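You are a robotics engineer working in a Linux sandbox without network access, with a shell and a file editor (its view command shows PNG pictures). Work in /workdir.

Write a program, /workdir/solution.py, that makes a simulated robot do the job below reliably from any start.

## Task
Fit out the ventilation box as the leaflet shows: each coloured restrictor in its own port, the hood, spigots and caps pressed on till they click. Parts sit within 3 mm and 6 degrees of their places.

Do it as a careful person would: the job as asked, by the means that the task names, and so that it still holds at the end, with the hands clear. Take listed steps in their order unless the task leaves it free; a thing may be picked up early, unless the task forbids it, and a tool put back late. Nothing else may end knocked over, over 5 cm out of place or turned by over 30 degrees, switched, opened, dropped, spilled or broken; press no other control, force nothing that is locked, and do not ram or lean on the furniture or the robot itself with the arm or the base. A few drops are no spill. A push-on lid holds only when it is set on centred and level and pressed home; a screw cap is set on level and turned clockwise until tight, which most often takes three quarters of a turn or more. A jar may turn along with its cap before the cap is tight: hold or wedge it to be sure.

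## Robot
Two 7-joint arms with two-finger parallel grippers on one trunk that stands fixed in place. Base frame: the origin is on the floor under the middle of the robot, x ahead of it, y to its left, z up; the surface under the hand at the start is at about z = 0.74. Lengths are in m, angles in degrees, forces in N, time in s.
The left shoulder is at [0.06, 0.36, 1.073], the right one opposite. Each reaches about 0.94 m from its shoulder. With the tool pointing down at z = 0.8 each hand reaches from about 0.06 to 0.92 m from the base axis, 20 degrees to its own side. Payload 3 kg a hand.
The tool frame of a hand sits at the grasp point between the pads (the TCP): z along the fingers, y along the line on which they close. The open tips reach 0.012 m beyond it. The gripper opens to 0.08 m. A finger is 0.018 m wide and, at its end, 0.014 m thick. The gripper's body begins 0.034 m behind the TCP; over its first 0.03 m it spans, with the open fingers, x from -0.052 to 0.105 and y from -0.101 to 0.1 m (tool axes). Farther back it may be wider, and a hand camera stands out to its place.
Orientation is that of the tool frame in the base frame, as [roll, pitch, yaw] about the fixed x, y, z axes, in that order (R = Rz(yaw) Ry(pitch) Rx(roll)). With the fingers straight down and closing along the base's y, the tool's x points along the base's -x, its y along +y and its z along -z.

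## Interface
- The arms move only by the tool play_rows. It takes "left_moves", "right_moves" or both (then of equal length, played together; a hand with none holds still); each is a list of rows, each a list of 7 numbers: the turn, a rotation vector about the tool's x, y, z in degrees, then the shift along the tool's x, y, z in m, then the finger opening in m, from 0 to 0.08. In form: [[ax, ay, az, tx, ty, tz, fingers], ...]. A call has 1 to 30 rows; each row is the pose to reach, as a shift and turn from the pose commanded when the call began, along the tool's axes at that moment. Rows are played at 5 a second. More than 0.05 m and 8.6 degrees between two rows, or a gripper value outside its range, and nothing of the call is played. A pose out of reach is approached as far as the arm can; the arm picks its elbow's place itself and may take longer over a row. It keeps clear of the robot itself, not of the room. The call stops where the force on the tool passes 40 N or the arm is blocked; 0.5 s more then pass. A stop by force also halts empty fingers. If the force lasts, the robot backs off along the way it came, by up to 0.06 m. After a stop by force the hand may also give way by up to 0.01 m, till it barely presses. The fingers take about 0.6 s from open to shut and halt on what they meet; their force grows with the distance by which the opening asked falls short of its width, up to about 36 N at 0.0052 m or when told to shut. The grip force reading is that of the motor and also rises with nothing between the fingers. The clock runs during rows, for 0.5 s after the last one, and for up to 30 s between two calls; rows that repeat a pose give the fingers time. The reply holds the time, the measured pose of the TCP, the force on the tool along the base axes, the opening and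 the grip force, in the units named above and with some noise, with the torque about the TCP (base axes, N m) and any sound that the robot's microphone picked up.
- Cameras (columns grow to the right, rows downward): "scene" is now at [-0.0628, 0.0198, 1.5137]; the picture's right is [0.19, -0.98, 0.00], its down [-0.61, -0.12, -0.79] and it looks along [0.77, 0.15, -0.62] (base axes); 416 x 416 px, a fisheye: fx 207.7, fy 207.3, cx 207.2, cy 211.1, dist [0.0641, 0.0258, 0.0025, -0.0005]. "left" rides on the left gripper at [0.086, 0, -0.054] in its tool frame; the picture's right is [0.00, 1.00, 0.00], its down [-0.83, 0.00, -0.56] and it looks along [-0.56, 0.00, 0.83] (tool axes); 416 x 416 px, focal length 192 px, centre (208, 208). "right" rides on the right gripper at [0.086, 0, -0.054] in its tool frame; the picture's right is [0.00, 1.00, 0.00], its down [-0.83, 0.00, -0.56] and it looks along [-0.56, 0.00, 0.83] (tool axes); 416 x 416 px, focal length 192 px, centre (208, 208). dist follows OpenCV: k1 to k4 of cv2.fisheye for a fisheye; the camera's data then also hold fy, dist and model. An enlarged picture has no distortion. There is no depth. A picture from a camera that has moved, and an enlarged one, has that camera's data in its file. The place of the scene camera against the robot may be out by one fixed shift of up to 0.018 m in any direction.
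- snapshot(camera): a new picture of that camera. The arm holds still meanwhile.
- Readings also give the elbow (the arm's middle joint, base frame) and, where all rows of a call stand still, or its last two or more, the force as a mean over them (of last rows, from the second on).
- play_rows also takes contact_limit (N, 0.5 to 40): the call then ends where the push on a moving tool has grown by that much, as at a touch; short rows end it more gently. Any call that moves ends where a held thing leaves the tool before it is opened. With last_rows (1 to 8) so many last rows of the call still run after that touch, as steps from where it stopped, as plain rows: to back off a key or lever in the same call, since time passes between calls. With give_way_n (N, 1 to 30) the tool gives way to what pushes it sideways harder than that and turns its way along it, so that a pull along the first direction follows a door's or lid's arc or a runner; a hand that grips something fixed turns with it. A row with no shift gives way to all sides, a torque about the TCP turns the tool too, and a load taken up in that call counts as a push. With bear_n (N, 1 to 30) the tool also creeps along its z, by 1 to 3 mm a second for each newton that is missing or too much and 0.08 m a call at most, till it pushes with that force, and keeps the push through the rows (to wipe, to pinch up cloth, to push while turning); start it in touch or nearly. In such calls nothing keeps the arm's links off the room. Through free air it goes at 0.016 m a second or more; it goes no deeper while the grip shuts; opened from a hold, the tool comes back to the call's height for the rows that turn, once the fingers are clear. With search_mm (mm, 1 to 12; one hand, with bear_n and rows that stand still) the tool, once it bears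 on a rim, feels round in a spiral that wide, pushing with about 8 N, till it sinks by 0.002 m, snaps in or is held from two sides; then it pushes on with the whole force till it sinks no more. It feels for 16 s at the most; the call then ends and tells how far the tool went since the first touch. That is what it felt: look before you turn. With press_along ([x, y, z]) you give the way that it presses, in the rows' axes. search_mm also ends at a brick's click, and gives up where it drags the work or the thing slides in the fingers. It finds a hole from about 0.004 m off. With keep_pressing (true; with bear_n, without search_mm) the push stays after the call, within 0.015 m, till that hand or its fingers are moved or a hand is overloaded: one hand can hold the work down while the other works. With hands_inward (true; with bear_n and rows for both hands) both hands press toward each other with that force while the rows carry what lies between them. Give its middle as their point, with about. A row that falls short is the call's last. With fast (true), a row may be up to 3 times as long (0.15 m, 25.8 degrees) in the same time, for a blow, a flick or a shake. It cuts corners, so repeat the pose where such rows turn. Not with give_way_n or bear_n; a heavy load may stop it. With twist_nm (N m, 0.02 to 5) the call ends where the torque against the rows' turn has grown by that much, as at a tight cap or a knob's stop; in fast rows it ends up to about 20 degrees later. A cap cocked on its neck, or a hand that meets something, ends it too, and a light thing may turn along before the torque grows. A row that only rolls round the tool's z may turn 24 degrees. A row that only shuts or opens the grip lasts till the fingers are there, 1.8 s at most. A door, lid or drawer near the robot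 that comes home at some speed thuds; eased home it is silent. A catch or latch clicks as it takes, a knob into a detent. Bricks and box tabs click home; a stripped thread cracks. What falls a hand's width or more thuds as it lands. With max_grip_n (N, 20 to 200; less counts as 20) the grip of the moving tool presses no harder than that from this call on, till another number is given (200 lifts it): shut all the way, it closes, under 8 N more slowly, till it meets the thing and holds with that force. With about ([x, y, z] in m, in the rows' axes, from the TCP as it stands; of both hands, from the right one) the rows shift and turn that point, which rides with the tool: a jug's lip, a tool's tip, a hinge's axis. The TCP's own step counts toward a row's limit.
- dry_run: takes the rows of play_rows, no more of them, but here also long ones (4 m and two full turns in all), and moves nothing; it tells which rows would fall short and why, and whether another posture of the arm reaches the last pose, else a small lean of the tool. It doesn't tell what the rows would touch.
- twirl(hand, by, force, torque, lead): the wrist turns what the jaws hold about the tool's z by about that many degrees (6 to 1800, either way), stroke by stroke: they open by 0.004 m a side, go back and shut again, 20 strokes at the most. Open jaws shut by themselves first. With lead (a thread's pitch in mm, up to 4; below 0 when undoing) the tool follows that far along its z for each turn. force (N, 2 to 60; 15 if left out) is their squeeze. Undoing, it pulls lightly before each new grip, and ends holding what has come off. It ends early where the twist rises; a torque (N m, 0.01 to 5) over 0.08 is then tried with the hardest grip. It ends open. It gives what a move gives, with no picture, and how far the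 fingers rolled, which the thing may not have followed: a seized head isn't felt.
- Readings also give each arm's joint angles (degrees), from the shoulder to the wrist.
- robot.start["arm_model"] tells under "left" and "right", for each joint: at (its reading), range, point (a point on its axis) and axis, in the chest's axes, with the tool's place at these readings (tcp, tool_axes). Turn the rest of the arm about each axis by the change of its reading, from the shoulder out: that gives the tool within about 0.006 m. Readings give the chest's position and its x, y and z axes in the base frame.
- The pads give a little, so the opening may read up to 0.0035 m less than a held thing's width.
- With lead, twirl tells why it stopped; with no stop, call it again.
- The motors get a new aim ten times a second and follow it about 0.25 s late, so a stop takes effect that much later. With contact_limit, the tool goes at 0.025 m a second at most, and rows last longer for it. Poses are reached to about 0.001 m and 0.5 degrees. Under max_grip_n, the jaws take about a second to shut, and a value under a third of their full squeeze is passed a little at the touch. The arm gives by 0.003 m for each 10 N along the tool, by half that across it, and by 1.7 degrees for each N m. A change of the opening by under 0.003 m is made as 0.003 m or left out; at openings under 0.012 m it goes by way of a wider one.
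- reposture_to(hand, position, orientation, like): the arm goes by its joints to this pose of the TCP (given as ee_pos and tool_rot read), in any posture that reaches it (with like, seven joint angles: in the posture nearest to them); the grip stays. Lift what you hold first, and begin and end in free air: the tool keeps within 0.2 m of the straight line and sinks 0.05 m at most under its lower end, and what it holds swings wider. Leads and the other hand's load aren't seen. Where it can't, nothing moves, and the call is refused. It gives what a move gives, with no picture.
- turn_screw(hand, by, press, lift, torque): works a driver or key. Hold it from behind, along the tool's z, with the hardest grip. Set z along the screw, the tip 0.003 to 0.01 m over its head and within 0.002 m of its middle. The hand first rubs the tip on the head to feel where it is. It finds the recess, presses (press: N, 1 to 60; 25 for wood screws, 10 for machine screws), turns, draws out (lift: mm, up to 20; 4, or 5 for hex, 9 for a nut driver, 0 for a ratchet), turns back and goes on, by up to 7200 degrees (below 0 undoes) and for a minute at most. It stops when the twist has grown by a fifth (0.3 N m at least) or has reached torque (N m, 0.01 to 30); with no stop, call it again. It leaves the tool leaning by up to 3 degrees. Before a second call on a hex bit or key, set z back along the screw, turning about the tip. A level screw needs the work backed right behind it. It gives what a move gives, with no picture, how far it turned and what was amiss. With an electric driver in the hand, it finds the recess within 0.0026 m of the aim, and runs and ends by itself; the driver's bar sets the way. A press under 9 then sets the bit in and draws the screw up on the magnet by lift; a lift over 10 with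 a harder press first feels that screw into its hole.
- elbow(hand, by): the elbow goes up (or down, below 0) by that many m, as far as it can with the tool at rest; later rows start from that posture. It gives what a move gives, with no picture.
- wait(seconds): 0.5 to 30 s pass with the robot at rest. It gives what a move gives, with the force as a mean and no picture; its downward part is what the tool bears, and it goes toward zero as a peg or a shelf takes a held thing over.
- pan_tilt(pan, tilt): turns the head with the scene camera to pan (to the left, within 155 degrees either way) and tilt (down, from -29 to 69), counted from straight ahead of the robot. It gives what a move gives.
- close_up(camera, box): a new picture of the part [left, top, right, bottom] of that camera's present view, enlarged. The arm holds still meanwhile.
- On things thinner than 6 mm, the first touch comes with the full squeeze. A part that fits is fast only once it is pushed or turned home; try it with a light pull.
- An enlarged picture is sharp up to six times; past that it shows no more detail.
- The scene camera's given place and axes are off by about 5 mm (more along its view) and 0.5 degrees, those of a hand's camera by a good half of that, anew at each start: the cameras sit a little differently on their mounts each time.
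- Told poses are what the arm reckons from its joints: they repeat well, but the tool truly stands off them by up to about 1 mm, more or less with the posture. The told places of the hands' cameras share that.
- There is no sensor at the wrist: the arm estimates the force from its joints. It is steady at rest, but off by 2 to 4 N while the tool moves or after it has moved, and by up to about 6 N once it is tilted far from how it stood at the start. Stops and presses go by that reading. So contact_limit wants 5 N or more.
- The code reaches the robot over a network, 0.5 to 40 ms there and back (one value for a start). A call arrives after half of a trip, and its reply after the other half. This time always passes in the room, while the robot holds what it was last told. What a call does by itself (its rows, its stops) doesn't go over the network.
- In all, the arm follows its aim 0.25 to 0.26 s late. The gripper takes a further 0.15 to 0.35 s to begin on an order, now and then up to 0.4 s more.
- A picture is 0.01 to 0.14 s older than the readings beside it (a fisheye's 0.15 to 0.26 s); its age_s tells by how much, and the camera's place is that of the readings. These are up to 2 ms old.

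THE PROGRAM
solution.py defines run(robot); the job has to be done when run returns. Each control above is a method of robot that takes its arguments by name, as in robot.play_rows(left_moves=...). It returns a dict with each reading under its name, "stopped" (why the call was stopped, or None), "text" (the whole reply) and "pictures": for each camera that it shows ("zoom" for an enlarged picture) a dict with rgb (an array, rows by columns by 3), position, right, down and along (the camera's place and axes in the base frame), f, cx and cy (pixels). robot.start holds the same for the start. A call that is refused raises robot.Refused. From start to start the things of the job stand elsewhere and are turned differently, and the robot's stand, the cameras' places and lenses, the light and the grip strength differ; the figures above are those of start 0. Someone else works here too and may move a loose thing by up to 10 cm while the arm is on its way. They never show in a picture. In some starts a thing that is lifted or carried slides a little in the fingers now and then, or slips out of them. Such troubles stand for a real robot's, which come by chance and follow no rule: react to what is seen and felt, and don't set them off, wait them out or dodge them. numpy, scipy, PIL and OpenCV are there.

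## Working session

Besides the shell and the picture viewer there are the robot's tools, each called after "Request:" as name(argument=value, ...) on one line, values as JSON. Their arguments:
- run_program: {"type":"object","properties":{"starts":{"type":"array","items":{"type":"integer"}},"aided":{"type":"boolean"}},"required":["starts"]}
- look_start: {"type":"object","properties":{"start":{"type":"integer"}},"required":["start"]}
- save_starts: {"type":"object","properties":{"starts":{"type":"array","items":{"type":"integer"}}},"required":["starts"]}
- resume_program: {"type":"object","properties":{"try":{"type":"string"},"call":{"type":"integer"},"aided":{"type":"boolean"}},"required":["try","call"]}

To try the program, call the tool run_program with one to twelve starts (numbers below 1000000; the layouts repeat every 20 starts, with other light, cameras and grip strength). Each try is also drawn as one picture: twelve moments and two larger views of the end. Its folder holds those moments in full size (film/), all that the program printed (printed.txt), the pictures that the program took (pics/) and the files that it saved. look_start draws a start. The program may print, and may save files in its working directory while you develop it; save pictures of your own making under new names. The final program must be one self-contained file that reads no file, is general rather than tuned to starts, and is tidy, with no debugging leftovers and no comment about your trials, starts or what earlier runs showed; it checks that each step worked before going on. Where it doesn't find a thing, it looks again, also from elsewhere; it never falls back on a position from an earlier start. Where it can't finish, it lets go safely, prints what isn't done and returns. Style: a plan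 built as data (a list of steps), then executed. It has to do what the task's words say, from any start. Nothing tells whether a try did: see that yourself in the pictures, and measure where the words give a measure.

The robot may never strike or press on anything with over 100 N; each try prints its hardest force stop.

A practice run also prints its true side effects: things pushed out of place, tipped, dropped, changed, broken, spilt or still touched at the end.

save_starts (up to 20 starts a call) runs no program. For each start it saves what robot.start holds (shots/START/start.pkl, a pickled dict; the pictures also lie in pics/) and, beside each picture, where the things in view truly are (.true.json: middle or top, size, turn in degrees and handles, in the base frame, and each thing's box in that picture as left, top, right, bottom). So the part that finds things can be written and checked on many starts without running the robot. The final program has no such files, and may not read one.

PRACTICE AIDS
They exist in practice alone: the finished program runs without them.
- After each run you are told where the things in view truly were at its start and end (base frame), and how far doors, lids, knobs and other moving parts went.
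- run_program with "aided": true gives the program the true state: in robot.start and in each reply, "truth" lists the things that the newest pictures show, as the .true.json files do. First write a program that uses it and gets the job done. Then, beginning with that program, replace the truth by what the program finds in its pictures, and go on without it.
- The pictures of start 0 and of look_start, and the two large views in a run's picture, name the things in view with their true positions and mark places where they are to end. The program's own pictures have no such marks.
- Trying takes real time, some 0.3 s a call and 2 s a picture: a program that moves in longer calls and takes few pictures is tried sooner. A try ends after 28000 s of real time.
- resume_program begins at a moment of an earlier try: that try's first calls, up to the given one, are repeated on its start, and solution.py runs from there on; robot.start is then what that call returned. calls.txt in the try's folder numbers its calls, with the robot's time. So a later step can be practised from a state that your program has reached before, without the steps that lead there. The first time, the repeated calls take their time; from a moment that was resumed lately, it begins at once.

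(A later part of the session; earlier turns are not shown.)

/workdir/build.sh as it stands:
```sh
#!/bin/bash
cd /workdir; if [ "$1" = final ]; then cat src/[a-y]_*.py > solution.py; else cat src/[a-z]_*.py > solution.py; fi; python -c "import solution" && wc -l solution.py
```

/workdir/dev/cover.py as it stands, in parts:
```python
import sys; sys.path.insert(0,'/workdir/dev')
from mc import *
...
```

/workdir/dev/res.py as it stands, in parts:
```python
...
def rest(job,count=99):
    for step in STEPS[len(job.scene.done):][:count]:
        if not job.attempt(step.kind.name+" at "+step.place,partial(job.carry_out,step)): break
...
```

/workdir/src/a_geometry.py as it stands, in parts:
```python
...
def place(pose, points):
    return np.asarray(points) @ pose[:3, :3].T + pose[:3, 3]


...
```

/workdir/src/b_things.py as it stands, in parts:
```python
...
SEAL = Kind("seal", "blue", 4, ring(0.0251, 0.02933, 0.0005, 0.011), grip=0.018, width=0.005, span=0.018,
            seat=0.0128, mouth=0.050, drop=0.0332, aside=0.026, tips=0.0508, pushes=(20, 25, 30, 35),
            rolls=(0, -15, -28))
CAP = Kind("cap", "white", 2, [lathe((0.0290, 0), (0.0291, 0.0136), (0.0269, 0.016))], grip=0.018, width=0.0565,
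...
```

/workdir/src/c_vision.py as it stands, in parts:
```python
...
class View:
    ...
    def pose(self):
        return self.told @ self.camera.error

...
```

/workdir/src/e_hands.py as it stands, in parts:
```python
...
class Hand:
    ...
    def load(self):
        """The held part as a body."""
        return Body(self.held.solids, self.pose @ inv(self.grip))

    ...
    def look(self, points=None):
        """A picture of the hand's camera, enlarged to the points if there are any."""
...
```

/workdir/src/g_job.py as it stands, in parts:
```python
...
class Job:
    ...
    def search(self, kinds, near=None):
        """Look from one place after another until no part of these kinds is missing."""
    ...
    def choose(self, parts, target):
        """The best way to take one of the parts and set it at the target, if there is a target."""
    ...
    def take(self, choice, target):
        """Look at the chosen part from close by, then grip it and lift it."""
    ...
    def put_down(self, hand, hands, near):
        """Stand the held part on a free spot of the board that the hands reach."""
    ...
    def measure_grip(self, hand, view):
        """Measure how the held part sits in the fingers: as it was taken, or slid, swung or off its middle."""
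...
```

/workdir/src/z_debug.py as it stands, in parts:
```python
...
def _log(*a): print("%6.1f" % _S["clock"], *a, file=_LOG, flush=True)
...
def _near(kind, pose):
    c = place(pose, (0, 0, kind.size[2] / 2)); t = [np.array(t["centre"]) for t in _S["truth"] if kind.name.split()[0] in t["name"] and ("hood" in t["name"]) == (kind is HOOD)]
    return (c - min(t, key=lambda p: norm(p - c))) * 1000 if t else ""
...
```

```bash
cd /workdir && grep -n "STEP" runs/036_start216/log.txt | sed -n 10,13p; cat runs/035_start216/printed.txt | head -3; cat > /tmp/g1.py <<'E'
def go(job,robot):
    s=job.scene; _log(len(s.done),[(h.side,h.pose[:3,3]*1000,h.width) for h in job.hands])
    job.busy=min(job.hands,key=lambda h:h.pose[2,3]); s.handled.add(SEAL)
    s.loose=[p for p in s.loose if p.kind is not SEAL]; rest(job,4)
E
python dev/res.py 036_start216 282 /tmp/g1.py
```

```text
133: 351.3 STEP #258 spigot study
146: 379.5 STEP #282 seal lounge
159: 404.6 STEP #302 seal bed 1
172: 430.1 STEP #326 seal bed 2
seal at lounge: the seal slipped out of the fingers
seal at study: no seal can be brought to its place
seal at study: no seal can be brought to its place
right 9 5
```

```bash
cd /workdir && python dev/res.py 036_start216 286 /tmp/g1.py
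```

```text
right 10 None
```

Request:
resume_program(try="035_start216", call=299)

```text
start 216: the program ran to its end; ended at 553 s after 114 calls; force stops 0; side effects: none; picture: runs/043_start216/film.png
truly, at the start (base frame, m): air distribution housing middle [0.584, 0.15, 0.793], turned -92.0 degrees; pleated filter middle [0.586, 0.4, 0.785], turned -92.0 degrees; green flow restrictor middle [0.413, 0.229, 0.76], turned -7.0 degrees; yellow flow restrictor middle [0.597, -0.082, 0.76], turned -17.0 degrees; red flow restrictor middle [0.438, 0.284, 0.76], turned -92.0 degrees; yellow flow restrictor middle [0.414, 0.117, 0.76], turned -42.0 degrees; blue duct seal middle [0.435, -0.166, 0.754], turned 44.0 degrees; blue duct seal middle [0.518, -0.253, 0.754], turned -92.0 degrees; blue duct seal middle [0.61, -0.17, 0.754], turned -92.0 degrees; blue duct seal middle [0.625, -0.254, 0.754], turned -44.0 degrees; orange filter hood middle [0.63, 0.535, 0.759], turned -158.0 degrees; black duct spigot middle [0.432, -0.081, 0.774], turned -92.0 degrees; black duct spigot middle [0.402, 0.011, 0.774], turned 110.0 degrees; black duct spigot middle [0.428, -0.25, 0.774], turned -92.0 degrees; black duct spigot middle [0.516, -0.076, 0.774], turned -20.0 degrees; white blanking cap middle [0.401, 0.41, 0.757], turned -162.0 degrees
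truly, at the end (base frame, m): air distribution housing middle [0.584, 0.15, 0.793], turned -92.0 degrees; blue duct seal middle [0.539, 0.101, 0.848], turned 65.0 degrees; blue duct seal middle [0.625, 0.014, 0.848], turned -69.0 degrees; blue duct seal middle [0.54, 0.186, 0.848], turned -143.0 degrees; blue duct seal middle [0.629, 0.184, 0.848], turned 51.0 degrees; orange filter hood middle [0.587, 0.257, 0.84], turned -92.0 degrees; black duct spigot middle [0.539, 0.102, 0.854], turned -82.0 degrees; black duct spigot middle [0.629, 0.184, 0.854], turned 126.0 degrees; black duct spigot middle [0.624, 0.014, 0.854], turned -78.0 degrees; black duct spigot middle [0.541, 0.187, 0.854], turned 32.0 degrees; white blanking cap middle [0.401, 0.41, 0.757], turned -162.0 degrees; white blanking cap middle [0.433, 0.546, 0.757], turned 102.0 degrees; brown kitting board middle [0.638, 0.134, 0.752], turned -92.0 degrees; leaflet middle [0.791, -0.08, 0.882], turned -92.0 degrees
done 14
```

```bash
cd /workdir && cut -c1-150 runs/043_start216/log.txt | tail -42
```

```text
 470.4   #47 pushed 0.5 lean 0 yaw -52 twist -39 [ 30  59  27  53 -24  72 -76]
 470.4   #48 sits 0.93/0.15 [ 0.4  0.1 -0.1 -0.   0.   1.5] True vs truth  
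 470.4 STEP #48 seal bed 1
 470.4  #48 take right cost 0.9 lean 0 [ 518. -254.  749.] 
 476.6   #52 measure 0.96/0.28 [0.1 0.7 0.1] slant 0 vs truth 
 481.5   #55 feel from [ 0.2 -0. ] to [ 0.1 -0.1 -0.7] F [-0.4 -0.1  1. ]
 482.6   closed 0.0044
 483.9   w 0.0044 twist -40 q [ -8  18  18 146 -20  16 -71]
 488.0   #60 grip 0.91 [ 0.5 -1.2 -0.3  0.4 -0.3  0.1] w 0.0044 vs truth 
 488.0   #60 track 0.83/1.17 [ 0.9  1.7  0.2  0.   0.  -0.2] z -0.1
 489.2   #62 grip 0.89 [-0.2  0.2 -0.2  0.2 -0.1  0. ] w 0.0044 vs truth 
 489.2   #62 track 0.79/1.03 [ 0.1 -0.  -0.2  0.1 -0.   0. ] z -0.4
 489.2   #63 grip 0.92 [ 0.1  0.  -0.1  0.  -0.1  0.2] w 0.0044 vs truth 
 492.4   #66 feel from [0.3 0.1] to [-0.5  0.3 -0.4] F [0.1 0.6 1.9]
 494.8   #69 sits 0.93/0.15 [ 0.8  0.4 -0.2  0.1 -0.2 -1.1] True vs truth  
 494.8 STEP #69 seal bed 2
 494.8  #69 take right cost 1.0 lean 0 [ 435. -166.  749.] 
 499.9   #73 measure 0.92/0.28 [0.7 0.6 0.3] slant 0 vs truth 
 504.2   #76 feel from [ 0.2 -0.6] to [-0.1 -0.2  0.2] F [ 1.1 -0.3  1.2]
 505.3   closed 0.0048
 506.6   w 0.0048 twist -39 q [ -6  15  27 154 -28  14 -64]
 510.6   #81 grip 0.92 [ 0.5 -0.9  0.   0.1 -0.   0.1] w 0.0048 vs truth 
 510.6   #81 track 0.79/1.72 [ 0.4 -1.2 -0.2 -0.1 -0.  -0.1] z -0.6
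 511.8   #83 grip 0.96 [-0.1 -0.  -0.1  0.2 -0.  -0. ] w 0.0048 vs truth 
 511.8   #83 track 0.77/1.32 [ 0.2  0.1 -0.1 -0.1 -0.  -0. ] z -0.7
 511.8   #84 grip 0.99 [ 0.2 -0.1  0.1  0.1  0.1 -0.1] w 0.0048 vs truth 
 516.5   #89 feel from [ 0.2 -0.2] to [-0.5 -0.4  0.1] F [ 0.5 -1.3  1.1]
 518.9   #92 sits 0.83/0.15 [ 0.9  1.3 -0.2 -0.1 -0.1 -0.2] True vs truth  
 518.9 STEP #92 seal study
 518.9  #92 take left cost 4.5 lean 32 [762. 171. 749.] 
 534.4   #97 measure 1.00/0.22 [0.4 1.2 0.3] slant 0 vs truth 
 540.5   #101 feel from [-0.4  0.3] to [-0.4 -0.4 -0.8] F [1.  1.2 0.2]
 541.6   closed 0.0041
 542.9   w 0.0041 twist -35 q [-10  61  26  73  12  50 -99]
 546.5   #106 grip 0.52,0.68,0.95 [ 0.4 -0.7  0.8  1.8  5.1 -0.2] w 0.0037 vs truth 
 546.5   #106 track 0.70/1.55 [-0.9  0.3  0.5  0.   0.   0.4] z -0.3
 547.9   #108 grip 0.98 [-0.  -0.   0.  -0.   0.1 -0. ] w 0.0037 vs truth 
 547.9   #108 track 0.85/0.84 [ 0.   0.3  0.2 -0.   0.   0. ] z -0.1
 547.9   #109 grip 0.99 [-0.2  0.3  0.  -0.  -0.   0.1] w 0.0037 vs truth 
 550.4   #111 feel from [-0.4 -0. ] to [0.  0.2 0.3] F [ 1.2  1.1 -0.3]
 553.1   #114 sits 0.95/0.11 [ 0.1 -0.4  0.1  0.2  0.1 -0.8] True vs truth  
 553.1 END cpu 17 done 14
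```

```bash
cd /workdir && cat > /tmp/g1.py <<'E'
def go(job,robot):
    s=job.scene
    job.busy=min(job.hands,key=lambda h:h.pose[2,3]); s.handled.add(SEAL)
    s.loose=[p for p in s.loose if p.kind is not SEAL]; job.search([SEAL])
    for rolls,far in (((-15,),1),((-28,),0),((-28,),0),((-15,),0)):
        SEAL.rolls=rolls
        parts=sorted([p for p in s.loose if p.kind is SEAL],key=lambda p:-p.pose[0,3])
        def act():
            c=job.choose(parts[:1] if far else parts[1:],None); job.take(c,None)
            job.measure_grip(c.hand,c.hand.look(place(c.hand.load().pose,SEAL.hull.corners)))
            job.put_down(c.hand,[c.hand],c.hand.pose[:3,3]); c.hand.look(); _log("down",s.loose[-1].pose[:3,3]*1000,_near(SEAL,s.loose[-1].pose),[t["tilt"] for t in _S["truth"] if "seal" in t["name"]])
        try: act()
        except Trouble as t: _log(t)
E
python dev/res.py 036_start216 286 /tmp/g1.py
```

```text
right 10 None
```

Request:
resume_program(try="035_start216", call=299, aided=true)

```text
start 216: the program ran to its end; ended at 498 s after 59 calls; force stops 0; side effects: none; picture: runs/044_start216/film.png
truly, at the start (base frame, m): air distribution housing middle [0.584, 0.15, 0.793], turned -92.0 degrees; pleated filter middle [0.586, 0.4, 0.785], turned -92.0 degrees; green flow restrictor middle [0.413, 0.229, 0.76], turned -7.0 degrees; yellow flow restrictor middle [0.597, -0.082, 0.76], turned -17.0 degrees; red flow restrictor middle [0.438, 0.284, 0.76], turned -92.0 degrees; yellow flow restrictor middle [0.414, 0.117, 0.76], turned -42.0 degrees; blue duct seal middle [0.435, -0.166, 0.754], turned 44.0 degrees; blue duct seal middle [0.518, -0.253, 0.754], turned -92.0 degrees; blue duct seal middle [0.61, -0.17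, 0.754], turned -92.0 degrees; blue duct seal middle [0.625, -0.254, 0.754], turned -44.0 degrees; orange filter hood middle [0.63, 0.535, 0.759], turned -158.0 degrees; black duct spigot middle [0.432, -0.081, 0.774], turned -92.0 degrees; black duct spigot middle [0.402, 0.011, 0.774], turned 110.0 degrees; black duct spigot middle [0.428, -0.25, 0.774], turned -92.0 degrees; black duct spigot middle [0.516, -0.076, 0.774], turned -20.0 degrees; white blanking cap middle [0.401, 0.41, 0.757], turned -162.0 degrees
truly, at the end (base frame, m): air distribution housing middle [0.584, 0.15, 0.793], turned -92.0 degrees; yellow flow restrictor middle [0.538, 0.102, 0.84], turned -91.0 degrees; blue duct seal middle [0.417, -0.155, 0.754], turned 49.0 degrees; blue duct seal middle [0.518, -0.253, 0.754], turned -92.0 degrees; blue duct seal middle [0.755, 0.174, 0.754], turned -137.0 degrees; blue duct seal middle [0.625, -0.254, 0.754], turned -44.0 degrees; orange filter hood middle [0.587, 0.257, 0.84], turned -92.0 degrees; black duct spigot middle [0.539, 0.102, 0.854], turned -82.0 degrees; black duct spigot middle [0.629, 0.184, 0.854], turned 126.0 degrees; black duct spigot middle [0.624, 0.014, 0.854], turned -78.0 degrees; black duct spigot middle [0.541, 0.187, 0.854], turned 32.0 degrees; white blanking cap middle [0.401, 0.41, 0.757], turned -162.0 degrees; white blanking cap middle [0.433, 0.546, 0.757], turned 102.0 degrees; brown kitting board middle [0.638, 0.134, 0.752], turned -92.0 degrees; leaflet middle [0.791, -0.08, 0.882], turned -92.0 degrees
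done 10
```

```bash
cd /workdir && cut -c1-150 runs/044_start216/log.txt | tail -52
```

```text
 403.3   #2 discover ['sea', 'sea'] missing ['sea']
 412.0   #5 discover [] missing ['sea']
 419.6   #8 discover [] missing ['sea']
 422.5   #10 discover ['sea', 'sea'] missing []
 422.5  #10 take left cost 5.0 lean 20 [762. 171. 749.] relay
 428.0   #13 measure 0.98/0.25 [0.4 0.9 0.2] slant 1 vs truth [0.4 1.1 0. ]
 432.6   #16 feel from [-0.2  0.4] to [-0.3  0.6 -0.4] F [ 0.6  0.5 -0.3]
 433.9   closed 0.0022
 436.4 the fingers did not close on the seal
 436.4  #19 take right cost 5.3 lean 28 [ 518. -254.  749.] relay
 452.7   #25 measure 0.92/0.27 [-0.8  1.3 -0.4] slant 0 vs truth [-0.8  0.3 -0.6]
 458.4   #30 feel from [-0.2 -0.7] to [-0.3  0.4  4. ] F [-0.8 -0.1  1.1]
 459.5 the fingers met something on their way to the seal
 459.5  #31 take right cost 5.4 lean 28 [ 625. -256.  749.] relay
 463.8   #35 measure 0.91/0.27 [-0.6  1.9 -0.7] slant 0 vs truth [-1.   0.1 -0.9]
 468.2   #38 feel from [-0.1  0.2] to [ 0.1 -0.7  3.2] F [-0.2 -0.8  0.9]
 469.4 the fingers met something on their way to the seal
 469.4  #39 take right cost 3.2 lean 15 [ 435. -167.  749.] relay
 474.7   #43 measure 0.93/0.28 [0.4 0.4 0.1] slant 0 vs truth [ 0.2 -0.3 -0.1]
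 483.7   #48 feel from [0.1 0.1] to [0.4 0.6 0.2] F [ 1.3 -1.3  1. ]
 484.8   closed 0.0044
 486.1   w 0.0044 twist 40 q [ 27  15   3 149 -46  21  37]
 486.1   #51 grip 0.05,0.29,1.00 [ -0.6  -2.5   7.5 -10.8   0.5   0.1] w 0.0044 vs truth [ 0.1 -1.  -0.1]
 493.3   #55 feel from [-1.8  0.1] to [ 0.9  0.9 -0.3] F [ 0.8 -0.6  1. ]
 494.9   #56 feel from [0.9 0.9] to [ 0.5 -0.6  3.6] F [ 0.4 -0.2  2.1]
 497.7 down [ 416.4 -155.4  749. ] [-0.6 -0.4  0.2] [0, 0, 0, 0]
 497.7 END cpu 6 done 10
```

```bash
cd /workdir && python - <<'E'
import sys; sys.path.insert(0,'/workdir/dev'); from ed import *
sub(B,"pushes=(20, 25, 30, 35),\n            rolls=(0, -15, -28))","pushes=(20, 25, 30, 35), rolls=(0, -15))")
E
./build.sh && awk 'length>120' src/[a-y]*.py; cat dev/summ.py
```

```text
1732 solution.py
import sys,glob,re
for d in sorted(glob.glob('/workdir/runs/'+sys.argv[1]+'*'),key=lambda d:int(d.split('start')[1])):
    L=open(d+'/log.txt').read().split('\n'); out=[]; step=''; feels=0; last=None; rep=0
    def add(s):
        global last,rep
        key=re.sub(r'#\d+','',s)
        if key==last: rep+=1; out[-1]=out[-1].split(' x')[0]+' x%d'%(rep+1)
        else: out.append(s); last=key; rep=0
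    n='#0'; yaws=[]
    for l in L:
        m=re.search(r'#\d+',l); n=m.group(0) if m else n
        if 'STEP' in l:
            if feels>2+('cap' in step or 'hood' in step): add('%s feels %d'%(step,feels))
            step=l.split(' ',maxsplit=0)[0].split(n)[1].strip().replace(' restrictor','')+n; feels=0
        elif 'feel' in l: feels+=1
        elif 'PRINT' in l and 'fitted' not in l: add(n+' '+l.split('PRINT')[1].strip().replace(' restrictor','')[:75])
        elif 'heard' in l: add(n+' '+l.split('heard')[1].strip()[:60])
        elif 'nearer' in l and not re.search(r'(\S+) -> \1',l): add(l[7:50])
        elif ' sits ' in l:
            if 'False' in l: add(n+' sits '+l.split('sits')[1][:10]+' F')
            m=re.search(r'yaw (\S+)',l)
            if m and abs(int(m.group(1)))>3: add(n+' yaw '+m.group(1))
        elif ' bar ' in l:
            if abs(int(l.split()[-1]))>3: add(l[8:].strip())
        elif ' grip ' in l:
            s=[float(x) for x in l.split('grip ')[1].split()[0].split(',')]
            if len(s)>1 and (max(s)<.6 or s[1]>s[0]+.12 or s[-1]>max(s[:2])+.15): add(n+' grip '+l.split('grip ')[1].split(' w ')[0].replace('  ',' '))
        elif ' track ' in l and float(l.split('track ')[1][:4])<.5: add(n+' track '+l.split('track ')[1][:9])
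        elif ' pushed ' in l and 'seal' in step: add(l[8:].strip())
        elif ' elbow ' in l: add(n+' elbow'+('' if abs(int(l.split('[')[2].split()[2]))<25 else ' BAD'))
        elif 'Error' in l: add(l)
        elif 'END' in l:
            if feels>3: add('%s feels %d'%(step,feels))
            add(l.strip())
    print('==',d.split('/')[-1],'; '.join(out)[:int(sys.argv[2]) if len(sys.argv)>2 else 900], '' if len('; '.join(out))<900 else '|| '+out[-1])
```

Request:
run_program(starts=[220,221,222,223,224,225,226,227,228,229,230,231])

```text
start 220: the program ran to its end; ended at 830 s after 559 calls; force stops 0; side effects: none; picture: runs/045_start220/film.png
truly, at the start (base frame, m): air distribution housing middle [0.712, 0.119, 0.793], turned -91.0 degrees; pleated filter middle [0.71, 0.369, 0.785], turned -91.0 degrees; green flow restrictor middle [0.559, 0.193, 0.76], turned 100.0 degrees; yellow flow restrictor middle [0.512, 0.032, 0.76], turned 12.0 degrees; red flow restrictor middle [0.583, 0.022, 0.76], turned -1.0 degrees; yellow flow restrictor middle [0.561, 0.101, 0.76], turned -91.0 degrees; blue duct seal middle [0.653, -0.2, 0.754], turned -91.0 degrees; blue duct seal middle [0.652, -0.285, 0.754], turned -91.0 degrees; blue duct seal middle [0.743, -0.201, 0.754], turned -91.0 degrees; blue duct seal middle [0.746, -0.297, 0.754], turned -101.0 degrees; orange filter hood middle [0.734, 0.501, 0.759], turned -121.0 degrees; black duct spigot middle [0.55, -0.059, 0.774], turned 158.0 degrees; black duct spigot middle [0.563, -0.199, 0.774], turned -91.0 degrees; black duct spigot middle [0.505, -0.312, 0.772], turned 130.0 degrees; black duct spigot middle [0.772, -0.109, 0.774], turned -63.0 degrees; white blanking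 cap middle [0.556, 0.337, 0.757], turned -100.0 degrees
truly, at the end (base frame, m): air distribution housing middle [0.712, 0.119, 0.793], turned -91.0 degrees; yellow flow restrictor middle [0.668, 0.07, 0.84], turned -90.0 degrees; blue duct seal middle [0.754, -0.016, 0.848], turned -36.0 degrees; blue duct seal middle [0.667, 0.07, 0.848], turned -66.0 degrees; orange filter hood middle [0.713, 0.226, 0.84], turned -91.0 degrees; black duct spigot middle [0.756, 0.154, 0.854], turned -177.0 degrees; black duct spigot middle [0.754, -0.016, 0.854], turned -86.0 degrees; black duct spigot middle [0.667, 0.07, 0.854], turned 174.0 degrees; black duct spigot middle [0.668, 0.155, 0.854], turned -102.0 degrees; white blanking cap middle [0.755, 0.069, 0.837], turned -115.0 degrees; white blanking cap middle [0.666, -0.015, 0.837], turned -150.0 degrees
done 16

start 221: the program ran to its end; ended at 711 s after 550 calls; force stops 0; side effects: none; picture: runs/045_start221/film.png
truly, at the start (base frame, m): air distribution housing middle [0.632, -0.043, 0.793], turned -88.0 degrees; pleated filter middle [0.619, 0.207, 0.785], turned -88.0 degrees; green flow restrictor middle [0.444, 0.004, 0.76], turned 110.0 degrees; yellow flow restrictor middle [0.477, 0.184, 0.76], turned -112.0 degrees; red flow restrictor middle [0.435, 0.081, 0.76], turned 48.0 degrees; yellow flow restrictor middle [0.46, -0.092, 0.76], turned -177.0 degrees; blue duct seal middle [0.464, -0.189, 0.754], turned 158.0 degrees; blue duct seal middle [0.596, -0.377, 0.754], turned 164.0 degrees; blue duct seal middle [0.677, -0.362, 0.754], turned -88.0 degrees; blue duct seal middle [0.604, -0.464, 0.754], turned 91.0 degrees; orange filter hood middle [0.658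, 0.263, 0.759], turned 78.0 degrees; black duct spigot middle [0.53, -0.275, 0.774], turned -3.0 degrees; black duct spigot middle [0.712, -0.456, 0.774], turned -170.0 degrees; black duct spigot middle [0.463, -0.467, 0.774], turned -76.0 degrees; black duct spigot middle [0.662, -0.283, 0.774], turned -15.0 degrees; white blanking cap middle [0.467, 0.358, 0.757], turned -149.0 degrees
truly, at the end (base frame, m): air distribution housing middle [0.632, -0.043, 0.793], turned -88.0 degrees; yellow flow restrictor middle [0.59, -0.094, 0.84], turned -86.0 degrees; blue duct seal middle [0.68, -0.176, 0.848], turned 153.0 degrees; blue duct seal middle [0.59, -0.094, 0.848], turned 138.0 degrees; orange filter hood middle [0.629, 0.064, 0.84], turned 92.0 degrees; black duct spigot middle [0.587, -0.009, 0.854], turned 16.0 degrees; black duct spigot middle [0.675, -0.006, 0.854], turned -127.0 degrees; black duct spigot middle [0.68, -0.176, 0.854], turned -43.0 degrees; black duct spigot middle [0.59, -0.094, 0.854], turned 5.0 degrees; white blanking cap middle [0.592, -0.179, 0.837], turned 177.0 degrees; white blanking cap middle [0.678, -0.091, 0.837], turned -11.0 degrees
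done 16

start 222: the program ran to its end; ended at 631 s after 461 calls; force stops 0; side effects: none; picture: runs/045_start222/film.png
truly, at the start (base frame, m): air distribution housing middle [0.612, 0.183, 0.793], turned -90.0 degrees; pleated filter middle [0.605, 0.432, 0.785], turned -90.0 degrees; green flow restrictor middle [0.455, 0.177, 0.76], turned -10.0 degrees; yellow flow restrictor middle [0.658, -0.027, 0.76], turned 92.0 degrees; red flow restrictor middle [0.435, 0.288, 0.76], turned -73.0 degrees; yellow flow restrictor middle [0.415, 0.104, 0.76], turned 89.0 degrees; blue duct seal middle [0.542, -0.17, 0.754], turned 94.0 degrees; blue duct seal middle [0.55, -0.256, 0.754], turned 11.0 degrees; blue duct seal middle [0.634, -0.118, 0.754], turned 179.0 degrees; blue duct seal middle [0.642, -0.266, 0.754], turned 69.0 degrees; orange filter hood middle [0.601, 0.527, 0.759], turned 77.0 degrees; black duct spigot middle [0.42, -0.001, 0.774], turned -23.0 degrees; black duct spigot middle [0.468, -0.138, 0.774], turned -90.0 degrees; black duct spigot middle [0.459, -0.21, 0.774], turned 89.0 degrees; black duct spigot middle [0.558, -0.053, 0.774], turned -90.0 degrees; white blanking cap middle [0.47, 0.364, 0.757], turned 95.0 degrees
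truly, at the end (base frame, m): air distribution housing middle [0.612, 0.182, 0.793], turned -90.0 degrees; yellow flow restrictor middle [0.568, 0.133, 0.84], turned -89.0 degrees; blue duct seal middle [0.657, 0.048, 0.848], turned 104.0 degrees; blue duct seal middle [0.568, 0.132, 0.848], turned 96.0 degrees; orange filter hood middle [0.611, 0.289, 0.84], turned 90.0 degrees; black duct spigot middle [0.656, 0.218, 0.854], turned 3.0 degrees; black duct spigot middle [0.656, 0.048, 0.854], turned -86.0 degrees; black duct spigot middle [0.568, 0.132, 0.854], turned 115.0 degrees; black duct spigot middle [0.568, 0.217, 0.854], turned -105.0 degrees; white blanking cap middle [0.568, 0.047, 0.837], turned 47.0 degrees; white blanking cap middle [0.656, 0.133, 0.837], turned 67.0 degrees
done 16

start 223: the program ran to its end; ended at 637 s after 463 calls; force stops 0; side effects: none; picture: runs/045_start223/film.png
truly, at the start (base frame, m): air distribution housing middle [0.782, 0.245, 0.793], turned -175.0 degrees; pleated filter middle [0.651, 0.378, 0.785], turned -89.0 degrees; green flow restrictor middle [0.495, 0.257, 0.76], turned -84.0 degrees; yellow flow restrictor middle [0.473, 0.105, 0.76], turned -168.0 degrees; red flow restrictor middle [0.665, 0.511, 0.76], turned 17.0 degrees; yellow flow restrictor middle [0.476, 0.177, 0.76], turned -106.0 degrees; blue duct seal middle [0.503, 0.012, 0.754], turned -82.0 degrees; blue duct seal middle [0.579, -0.333, 0.752], turned 108.0 degrees; blue duct seal middle [0.686, 0.024, 0.754], turned 173.0 degrees; blue duct seal middle [0.735, -0.299, 0.754], turned -71.0 degrees; orange filter hood middle [0.554, 0.449, 0.759], turned 120.0 degrees; black duct spigot middle [0.499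, -0.11, 0.774], turned -124.0 degrees; black duct spigot middle [0.524, -0.195, 0.774], turned -89.0 degrees; black duct spigot middle [0.476, -0.284, 0.774], turned -6.0 degrees; black duct spigot middle [0.666, -0.093, 0.774], turned -92.0 degrees; white blanking cap middle [0.512, 0.354, 0.757], turned -89.0 degrees
truly, at the end (base frame, m): air distribution housing middle [0.748, 0.255, 0.793], turned -174.0 degrees; blue duct seal middle [0.618, 0.199, 0.848], turned -59.0 degrees; blue duct seal middle [0.694, 0.295, 0.848], turned 32.0 degrees; blue duct seal middle [0.787, 0.215, 0.848], turned -171.0 degrees; orange filter hood middle [0.854, 0.266, 0.84], turned -174.0 degrees; black duct spigot middle [0.618, 0.198, 0.854], turned -98.0 degrees; black duct spigot middle [0.694, 0.294, 0.854], turned -40.0 degrees; black duct spigot middle [0.778, 0.302, 0.854], turned 91.0 degrees; black duct spigot middle [0.787, 0.215, 0.854], turned -68.0 degrees; white blanking cap middle [0.702, 0.206, 0.837], turned -167.0 degrees; white blanking cap middle [0.609, 0.286, 0.837], turned -59.0 degrees
done 16

start 224: the program ran to its end; ended at 680 s after 506 calls; force stops 0; side effects: none; picture: runs/045_start224/film.png
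truly, at the start (base frame, m): air distribution housing middle [0.576, -0.039, 0.793], turned -92.0 degrees; pleated filter middle [0.582, 0.211, 0.785], turned -92.0 degrees; green flow restrictor middle [0.387, -0.187, 0.76], turned -124.0 degrees; yellow flow restrictor middle [0.422, -0.127, 0.76], turned -92.0 degrees; red flow restrictor middle [0.405, 0.113, 0.76], turned -32.0 degrees; yellow flow restrictor middle [0.399, -0.064, 0.76], turned -65.0 degrees; blue duct seal middle [0.508, -0.356, 0.754], turned -92.0 degrees; blue duct seal middle [0.504, -0.441, 0.754], turned -92.0 degrees; blue duct seal middle [0.581, -0.372, 0.754], turned 179.0 degrees; blue duct seal middle [0.594, -0.445, 0.754], turned -92.0 degrees; orange filter hood middle [0.412, 0.318, 0.759], turned -159.0 degrees; black duct spigot middle [0.612, -0.276, 0.774], turned 108.0 degrees; black duct spigot middle [0.418, -0.352, 0.774], turned -92.0 degrees; black duct spigot middle [0.376, -0.484, 0.773], turned 30.0 degrees; black duct spigot middle [0.511, -0.271, 0.774], turned -92.0 degrees; white blanking cap middle [0.546, 0.297, 0.757], turned 10.0 degrees
truly, at the end (base frame, m): air distribution housing middle [0.576, -0.039, 0.793], turned -92.0 degrees; yellow flow restrictor middle [0.531, -0.086, 0.84], turned -92.0 degrees; blue duct seal middle [0.534, -0.001, 0.848], turned -63.0 degrees; blue duct seal middle [0.531, -0.088, 0.848], turned -168.0 degrees; blue duct seal middle [0.614, -0.175, 0.848], turned -66.0 degrees; orange filter hood middle [0.581, 0.068, 0.84], turned -93.0 degrees; black duct spigot middle [0.534, -0.002, 0.854], turned 150.0 degrees; black duct spigot middle [0.622, -0.006, 0.854], turned -67.0 degrees; black duct spigot middle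 [0.615, -0.176, 0.854], turned 66.0 degrees; black duct spigot middle [0.53, -0.087, 0.854], turned -78.0 degrees; white blanking cap middle [0.618, -0.091, 0.837], turned 17.0 degrees; white blanking cap middle [0.527, -0.172, 0.837], turned -94.0 degrees
done 16

start 225: the program ran to its end; ended at 616 s after 441 calls; force stops 0; side effects: none; picture: runs/045_start225/film.png
truly, at the start (base frame, m): air distribution housing middle [0.722, 0.08, 0.793], turned -91.0 degrees; pleated filter middle [0.721, 0.33, 0.785], turned -91.0 degrees; green flow restrictor middle [0.573, 0.137, 0.76], turned -91.0 degrees; yellow flow restrictor middle [0.52, 0.123, 0.76], turned 89.0 degrees; red flow restrictor middle [0.553, 0.231, 0.76], turned 1.0 degrees; yellow flow restrictor middle [0.541, 0.067, 0.76], turned 3.0 degrees; blue duct seal middle [0.662, -0.263, 0.754], turned -68.0 degrees; blue duct seal middle [0.654, -0.37, 0.753], turned 179.0 degrees; blue duct seal middle [0.749, -0.161, 0.754], turned 10.0 degrees; blue duct seal middle [0.748, -0.364, 0.754], turned -51.0 degrees; orange filter hood middle [0.707, 0.398, 0.759], turned 75.0 degrees; black duct spigot middle [0.539, -0.096, 0.774], turned 1.0 degrees; black duct spigot middle [0.527, -0.211, 0.774], turned -88.0 degrees; black duct spigot middle [0.526, -0.334, 0.774], turned 33.0 degrees; black duct spigot middle [0.664, -0.154, 0.774], turned -91.0 degrees; white blanking cap middle [0.539, 0.305, 0.757], turned 172.0 degrees
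truly, at the end (base frame, m): air distribution housing middle [0.722, 0.08, 0.793], turned -91.0 degrees; yellow flow restrictor middle [0.678, 0.031, 0.84], turned 89.0 degrees; blue duct seal middle [0.677, 0.031, 0.848], turned 30.0 degrees; blue duct seal middle [0.765, -0.056, 0.848], turned 15.0 degrees; orange filter hood middle [0.724, 0.187, 0.84], turned 90.0 degrees; black duct spigot middle [0.767, 0.115, 0.854], turned 21.0 degrees; black duct spigot middle [0.678, 0.031, 0.854], turned -76.0 degrees; black duct spigot middle [0.764, -0.055, 0.854], turned 55.0 degrees; black duct spigot middle [0.679, 0.116, 0.854], turned -106.0 degrees; white blanking cap middle [0.766, 0.03, 0.837], turned 164.0 degrees; white blanking cap middle [0.676, -0.054, 0.837], turned 145.0 degrees
done 16

start 226: the program ran to its end; ended at 607 s after 449 calls; force stops 0; side effects: none; picture: runs/045_start226/film.png
truly, at the start (base frame, m): air distribution housing middle [0.631, 0.075, 0.793], turned -92.0 degrees; pleated filter middle [0.633, 0.325, 0.785], turned -92.0 degrees; green flow restrictor middle [0.482, 0.117, 0.76], turned 67.0 degrees; yellow flow restrictor middle [0.485, -0.028, 0.76], turned 2.0 degrees; red flow restrictor middle [0.43, 0.188, 0.76], turned -20.0 degrees; yellow flow restrictor middle [0.494, 0.031, 0.76], turned -95.0 degrees; blue duct seal middle [0.567, -0.243, 0.754], turned -92.0 degrees; blue duct seal middle [0.565, -0.328, 0.754], turned -92.0 degrees; blue duct seal middle [0.659, -0.166, 0.754], turned -114.0 degrees; blue duct seal middle [0.655, -0.33, 0.754], turned -92.0 degrees; orange filter hood middle [0.592, 0.438, 0.759], turned -33.0 degrees; black duct spigot middle [0.443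, -0.114, 0.774], turned -79.0 degrees; black duct spigot middle [0.443, -0.245, 0.774], turned -20.0 degrees; black duct spigot middle [0.459, -0.348, 0.774], turned 90.0 degrees; black duct spigot middle [0.569, -0.158, 0.774], turned -92.0 degrees; white blanking cap middle [0.444, 0.275, 0.757], turned 88.0 degrees
truly, at the end (base frame, m): air distribution housing middle [0.631, 0.075, 0.793], turned -92.0 degrees; yellow flow restrictor middle [0.585, 0.027, 0.84], turned -91.0 degrees; blue duct seal middle [0.671, -0.061, 0.848], turned -105.0 degrees; blue duct seal middle [0.586, 0.027, 0.848], turned -56.0 degrees; orange filter hood middle [0.634, 0.182, 0.84], turned -91.0 degrees; black duct spigot middle [0.676, 0.109, 0.854], turned -76.0 degrees; black duct spigot middle [0.585, 0.027, 0.854], turned 2.0 degrees; black duct spigot middle [0.671, -0.061, 0.854], turned 122.0 degrees; black duct spigot middle [0.588, 0.112, 0.854], turned -47.0 degrees; white blanking cap middle [0.673, 0.024, 0.837], turned 73.0 degrees; white blanking cap middle [0.583, -0.058, 0.837], turned -81.0 degrees
done 16

start 227: the program ran to its end; ended at 617 s after 465 calls; force stops 0; side effects: none; picture: runs/045_start227/film.png
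truly, at the start (base frame, m): air distribution housing middle [0.498, 0.13, 0.793], turned -90.0 degrees; pleated filter middle [0.492, 0.38, 0.785], turned -90.0 degrees; green flow restrictor middle [0.338, 0.186, 0.76], turned -36.0 degrees; yellow flow restrictor middle [0.334, 0.046, 0.76], turned 104.0 degrees; red flow restrictor middle [0.348, 0.259, 0.76], turned -90.0 degrees; yellow flow restrictor middle [0.348, 0.109, 0.76], turned -90.0 degrees; blue duct seal middle [0.445, -0.191, 0.754], turned -90.0 degrees; blue duct seal middle [0.453, -0.313, 0.754], turned 119.0 degrees; blue duct seal middle [0.553, -0.133, 0.754], turned 38.0 degrees; blue duct seal middle [0.541, -0.301, 0.754], turned -177.0 degrees; orange filter hood middle [0.342, 0.413, 0.759], turned 26.0 degrees; black duct spigot middle [0.318, -0.039, 0.774], turned 167.0 degrees; black duct spigot middle [0.351, -0.162, 0.774], turned 56.0 degrees; black duct spigot middle [0.302, -0.308, 0.772], turned -151.0 degrees; black duct spigot middle [0.445, -0.106, 0.774], turned -90.0 degrees; white blanking cap middle [0.432, 0.548, 0.756], turned -105.0 degrees
truly, at the end (base frame, m): air distribution housing middle [0.498, 0.13, 0.793], turned -90.0 degrees; yellow flow restrictor middle [0.455, 0.079, 0.84], turned -90.0 degrees; blue duct seal middle [0.454, 0.079, 0.848], turned -58.0 degrees; blue duct seal middle [0.454, 0.165, 0.848], turned -147.0 degrees; blue duct seal middle [0.542, -0.005, 0.848], turned 53.0 degrees; blue duct seal middle [0.542, 0.164, 0.848], turned -79.0 degrees; orange filter hood middle [0.498, 0.237, 0.84], turned 91.0 degrees; black duct spigot middle [0.455, 0.079, 0.854], turned 165.0 degrees; black duct spigot middle [0.542, 0.165,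 0.854], turned 66.0 degrees; black duct spigot middle [0.454, 0.164, 0.854], turned -14.0 degrees; black duct spigot middle [0.543, -0.005, 0.854], turned -84.0 degrees; white blanking cap middle [0.543, 0.08, 0.837], turned -66.0 degrees; white blanking cap middle [0.455, -0.006, 0.837], turned -57.0 degrees
done 16

start 228: the program ran to its end; ended at 652 s after 469 calls; force stops 0; side effects: none; picture: runs/045_start228/film.png
truly, at the start (base frame, m): air distribution housing middle [0.516, 0.086, 0.793], turned -89.0 degrees; pleated filter middle [0.506, 0.336, 0.785], turned -89.0 degrees; green flow restrictor middle [0.324, 0.392, 0.76], turned 55.0 degrees; yellow flow restrictor middle [0.345, -0.076, 0.76], turned -159.0 degrees; red flow restrictor middle [0.346, 0.067, 0.76], turned 23.0 degrees; yellow flow restrictor middle [0.37, 0.005, 0.76], turned -96.0 degrees; blue duct seal middle [0.466, -0.235, 0.754], turned -89.0 degrees; blue duct seal middle [0.479, -0.374, 0.752], turned -59.0 degrees; blue duct seal middle [0.584, -0.136, 0.754], turned 170.0 degrees; blue duct seal middle [0.578, -0.231, 0.754], turned -122.0 degrees; orange filter hood middle [0.589, 0.435, 0.759], turned -41.0 degrees; black duct spigot middle [0.375, -0.151, 0.774], turned -89.0 degrees; black duct spigot middle [0.376, -0.236, 0.774], turned -89.0 degrees; black duct spigot middle [0.329, -0.377, 0.77], turned 27.0 degrees; black duct spigot middle [0.494, -0.144, 0.774], turned 11.0 degrees; white blanking cap middle [0.316, 0.292, 0.757], turned 99.0 degrees
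truly, at the end (base frame, m): air distribution housing middle [0.516, 0.086, 0.793], turned -89.0 degrees; yellow flow restrictor middle [0.563, -0.048, 0.84], turned -88.0 degrees; yellow flow restrictor middle [0.473, 0.035, 0.84], turned -90.0 degrees; blue duct seal middle [0.563, -0.048, 0.848], turned -75.0 degrees; blue duct seal middle [0.472, 0.036, 0.848], turned -10.0 degrees; blue duct seal middle [0.47, 0.121, 0.848], turned -152.0 degrees; blue duct seal middle [0.559, 0.122, 0.848], turned -29.0 degrees; orange filter hood middle [0.514, 0.193, 0.84], turned -89.0 degrees; black duct spigot middle [0.559, 0.122, 0.854], turned -83.0 degrees; black duct spigot middle [0.562, -0.048, 0.854], turned -74.0 degrees; black duct spigot middle [0.471, 0.12, 0.854], turned 79.0 degrees; black duct spigot middle [0.473, 0.035, 0.854], turned 27.0 degrees; white blanking cap middle [0.474, -0.05, 0.837], turned -3.0 degrees; white blanking cap middle [0.561, 0.037, 0.837], turned -101.0 degrees
done 16

start 229: the program ran to its end; ended at 615 s after 466 calls; force stops 0; side effects: none; picture: runs/045_start229/film.png
truly, at the start (base frame, m): air distribution housing middle [0.657, 0.152, 0.793], turned -91.0 degrees; pleated filter middle [0.658, 0.402, 0.785], turned -91.0 degrees; green flow restrictor middle [0.489, 0.279, 0.76], turned -81.0 degrees; yellow flow restrictor middle [0.46, 0.037, 0.76], turned 88.0 degrees; red flow restrictor middle [0.594, 0.474, 0.76], turned 160.0 degrees; yellow flow restrictor middle [0.503, 0.198, 0.76], turned -46.0 degrees; blue duct seal middle [0.594, -0.167, 0.754], turned -91.0 degrees; blue duct seal middle [0.592, -0.252, 0.754], turned -91.0 degrees; blue duct seal middle [0.675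, -0.127, 0.754], turned 11.0 degrees; blue duct seal middle [0.692, -0.27, 0.754], turned 152.0 degrees; orange filter hood middle [0.68, 0.506, 0.759], turned -162.0 degrees; black duct spigot middle [0.507, -0.079, 0.774], turned -91.0 degrees; black duct spigot middle [0.505, -0.164, 0.774], turned -91.0 degrees; black duct spigot middle [0.453, -0.293, 0.771], turned -165.0 degrees; black duct spigot middle [0.597, -0.082, 0.774], turned -91.0 degrees; white blanking cap middle [0.538, 0.394, 0.757], turned 18.0 degrees
truly, at the end (base frame, m): air distribution housing middle [0.657, 0.152, 0.793], turned -91.0 degrees; yellow flow restrictor middle [0.612, 0.103, 0.84], turned -91.0 degrees; blue duct seal middle [0.612, 0.103, 0.849], turned -58.0 degrees; blue duct seal middle [0.698, 0.016, 0.848], turned 23.0 degrees; orange filter hood middle [0.66, 0.259, 0.84], turned -92.0 degrees; black duct spigot middle [0.702, 0.186, 0.854], turned -62.0 degrees; black duct spigot middle [0.698, 0.016, 0.854], turned -91.0 degrees; black duct spigot middle [0.612, 0.103, 0.854], turned -117.0 degrees; black duct spigot middle [0.614, 0.188, 0.854], turned -104.0 degrees; white blanking cap middle [0.7, 0.101, 0.837], turned -14.0 degrees; white blanking cap middle [0.61, 0.018, 0.837], turned -104.0 degrees
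done 16

start 230: the program ran to its end; ended at 625 s after 462 calls; force stops 0; side effects: none; picture: runs/045_start230/film.png
truly, at the start (base frame, m): air distribution housing middle [0.676, 0.073, 0.793], turned -91.0 degrees; pleated filter middle [0.677, 0.323, 0.785], turned -91.0 degrees; green flow restrictor middle [0.527, 0.132, 0.76], turned -91.0 degrees; yellow flow restrictor middle [0.487, 0.002, 0.76], turned -174.0 degrees; red flow restrictor middle [0.529, 0.207, 0.76], turned -91.0 degrees; yellow flow restrictor middle [0.526, 0.057, 0.76], turned -91.0 degrees; blue duct seal middle [0.614, -0.245, 0.754], turned -91.0 degrees; blue duct seal middle [0.612, -0.33, 0.754], turned -91.0 degrees; blue duct seal middle [0.704, -0.247, 0.754], turned -91.0 degrees; blue duct seal middle [0.702, -0.332, 0.754], turned -91.0 degrees; orange filter hood middle [0.51, 0.411, 0.759], turned -177.0 degrees; black duct spigot middle [0.709, -0.148, 0.774], turned -94.0 degrees; black duct spigot middle [0.504, -0.272, 0.774], turned 43.0 degrees; black duct spigot middle [0.526, -0.383, 0.771], turned 131.0 degrees; black duct spigot middle [0.506, -0.133, 0.774], turned 30.0 degrees; white blanking cap middle [0.613, 0.478, 0.757], turned 58.0 degrees
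truly, at the end (base frame, m): air distribution housing middle [0.676, 0.073, 0.793], turned -91.0 degrees; yellow flow restrictor middle [0.63, 0.025, 0.84], turned -91.0 degrees; blue duct seal middle [0.631, 0.025, 0.848], turned -66.0 degrees; blue duct seal middle [0.718, -0.063, 0.848], turned -70.0 degrees; orange filter hood middle [0.678, 0.18, 0.84], turned -91.0 degrees; black duct spigot middle [0.633, 0.109, 0.854], turned -47.0 degrees; black duct spigot middle [0.631, 0.024, 0.854], turned 68.0 degrees; black duct spigot middle [0.717, -0.063, 0.854], turned 159.0 degrees; black duct spigot middle [0.721, 0.107, 0.854], turned 38.0 degrees; white blanking cap middle [0.629, -0.061, 0.837], turned 11.0 degrees; white blanking cap middle [0.719, 0.022, 0.837], turned -114.0 degrees
done 16

start 231: the program ran to its end; ended at 713 s after 494 calls; force stops 0; side effects: none; picture: runs/045_start231/film.png
truly, at the start (base frame, m): air distribution housing middle [0.656, 0.209, 0.793], turned -5.0 degrees; pleated filter middle [0.589, 0.363, 0.785], turned -93.0 degrees; green flow restrictor middle [0.497, 0.453, 0.76], turned 83.0 degrees; yellow flow restrictor middle [0.408, 0.008, 0.76], turned 14.0 degrees; red flow restrictor middle [0.437, 0.251, 0.76], turned -93.0 degrees; yellow flow restrictor middle [0.436, 0.071, 0.76], turned -159.0 degrees; blue duct seal middle [0.508, -0.204, 0.754], turned -93.0 degrees; blue duct seal middle [0.504, -0.289, 0.754], turned -93.0 degrees; blue duct seal middle [0.625, -0.185, 0.754], turned -81.0 degrees; blue duct seal middle [0.581, -0.279, 0.754], turned -90.0 degrees; orange filter hood middle [0.654, 0.513, 0.759], turned 72.0 degrees; black duct spigot middle [0.388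, -0.074, 0.774], turned -119.0 degrees; black duct spigot middle [0.418, -0.199, 0.774], turned -93.0 degrees; black duct spigot middle [0.385, -0.339, 0.771], turned 138.0 degrees; black duct spigot middle [0.486, -0.113, 0.774], turned 132.0 degrees; white blanking cap middle [0.422, 0.353, 0.757], turned -160.0 degrees
truly, at the end (base frame, m): air distribution housing middle [0.656, 0.209, 0.793], turned -5.0 degrees; yellow flow restrictor middle [0.702, 0.161, 0.84], turned 175.0 degrees; blue duct seal middle [0.793, 0.24, 0.848], turned -48.0 degrees; blue duct seal middle [0.701, 0.16, 0.848], turned -52.0 degrees; orange filter hood middle [0.549, 0.219, 0.84], turned -5.0 degrees; black duct spigot middle [0.625, 0.257, 0.854], turned -63.0 degrees; black duct spigot middle [0.794, 0.241, 0.854], turned -41.0 degrees; black duct spigot middle [0.617, 0.169, 0.854], turned 166.0 degrees; black duct spigot middle [0.701, 0.161, 0.854], turned 165.0 degrees; white blanking cap middle [0.71, 0.249, 0.837], turned 81.0 degrees; white blanking cap middle [0.786, 0.153, 0.837], turned -152.0 degrees
done 16
```

```bash
cd /workdir && python dev/summ.py 045 1200
```

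```text
== 045_start220 #81 thud stopped row 3 (left hand): the held thing left the tool; #81 green at lounge: the green slipped out of the fingers; #192 elbow; #200 None stopped row 4 (left hand): the held thing left the tool; #200 spigot at lounge: the spigot slipped out of the fingers; #319 spigot at study: the fingers did not close on the spigot; spigot study#295 feels 4; #328 spigot at study: the spigot is not where it was; #395 sits  0.05/0.14 F; #404 pushed 0.8 lean 0 yaw -161 twist 81 [  2  42  20  81 -16  59  44]; seal lounge#356 feels 6; #450 sits  0.01/0.15 F; #459 pushed 2.1 lean 0 yaw -71 twist -29 [ 15  48  29  74 -24  64 -63]; seal bed 2#427 feels 3; #471 thud stopped row 4 (right hand): the held thing left the too; #471 seal at study: the seal slipped out of the fingers; 829.8 END cpu 102 done 16 
== 045_start221 #58 grip 0.32,0.00,0.35 [ 0. -0. 0. 0. 0. -0.]; #60 grip 0.32,0.00,0.36 [ 0. -0. 0. 0. 0. -0.]; #61 grip 0.32,0.00,1.00 [ 0. -0. 0. 0. 0. -0.]; #67 grip 0.31,0.00,0.37 [ 0. -0. 0. 0. 0. -0.]; #69 grip 0.33,0.00,0.37 [ 0. -0. 0. 0. 0. -0.]; #70 grip 0.32,0.00,0.82 [ 0. -0. 0. 0. 0. -0.]; #84 grip 0.32,0.00,0.35 [ 0. -0. 0. 0. 0. -0.] x2; #87 grip 0.31,0.00,0.71 [ 0. -0. 0. 0. 0. -0.]; #109 hood at slot: the hood does not go into its place; hood slot#44 feels 11; #132 hood at slot: the hood is not where it was; #380 None stopped row 6 (right hand): the held thing left the too; #380 seal at lounge: the seal slipped out of the fingers; #393 grip 0.69,0.89 [-1.8 0.1 -0.6 0.5 0. -0.4]; #401 sits  0.07/0.15 F; #411 pushed 1.0 lean 0 yaw -148 twist 43 [  0  45  39  85 -31  62  14]; seal lounge#380 feels 3; 711.3 END cpu 85 done 16 
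== 045_start222 #125 yellow at bed 2: the yellow cannot be taken as planned; yellow bed 2#125 feels 5; #240 track 0.48/0.74; 630.5 END cpu 88 done 16 
== 045_start223 nearer 46.5 -> 10.8 [ 33.6 -12.7  -0.1  -0.; seal bed 2#315 feels 5; seal study#358 feels 5; 636.7 END cpu 83 done 16 
== 045_start224 #113 yellow at bed 1: the fingers did not close on the yellow; #124 yellow at bed 1: the yellow is not where it was; #181 bar 5; yellow bed 2#154 feels 3; #284 None stopped row 3 (right hand): the held thing left the too; #284 spigot at bed 2: the spigot slipped out of the fingers; #405 sits  0.08/0.15 F; #413 pushed 0.8 lean 0 yaw -133 twist 28 [ -5  14  35 128 -12  42  -9]; seal bed 2#382 feels 3; 680.2 END cpu 78 done 16 
== 045_start225 seal lounge#269 feels 5; 615.8 END cpu 81 done 16 
== 045_start226 #259 spigot at study: the fingers did not close on the spigot; #269 spigot at study: the spigot is not where it was; #398 grip 0.56,0.90 [-0.2 -0.  4. -0. -0.4 0. ]; 607.1 END cpu 76 done 16 
== 045_start227 #151 red at study: the red cannot be taken as planned; red study#151 feels 5; 617.0 END cpu 76 done 16 
== 045_start228 filter slot#22 feels 3; #323 elbow; #342 sits  0.02/0.14 F; #352 pushed 1.5 lean 0 yaw -109 twist 6 [ 17  19  16 118  -7  44 -34]; seal bed 1#323 feels 3; #469 elbow; 651.7 END cpu 74 done 16 
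== 045_start229 #364 sits  0.27/0.11 F; #372 pushed 1.7 lean 1 yaw -92 twist -4 [ 15  45  33  82 -26  62 -35]; seal bed 2#340 feels 3; 615.0 END cpu 75 done 16 
== 045_start230 #127 yellow at bed 2: the fingers did not close on the yellow; #138 yellow at bed 2: the yellow is not where it was; 624.6 END cpu 71 done 16 
== 045_start231 #105 None stopped row 11 (left hand): the held thing left the too; #105 yellow at bed 1: the yellow slipped out of the fingers; #118 yellow at bed 1: the yellow is not where it was; #202 bar -10; red study#174 feels 3; #220 spigot at lounge: the fingers did not close on the spigot; #273 spigot at bed 2: the spigot is not where it was; #276 elbow; 713.4 END cpu 94 done 16 
```

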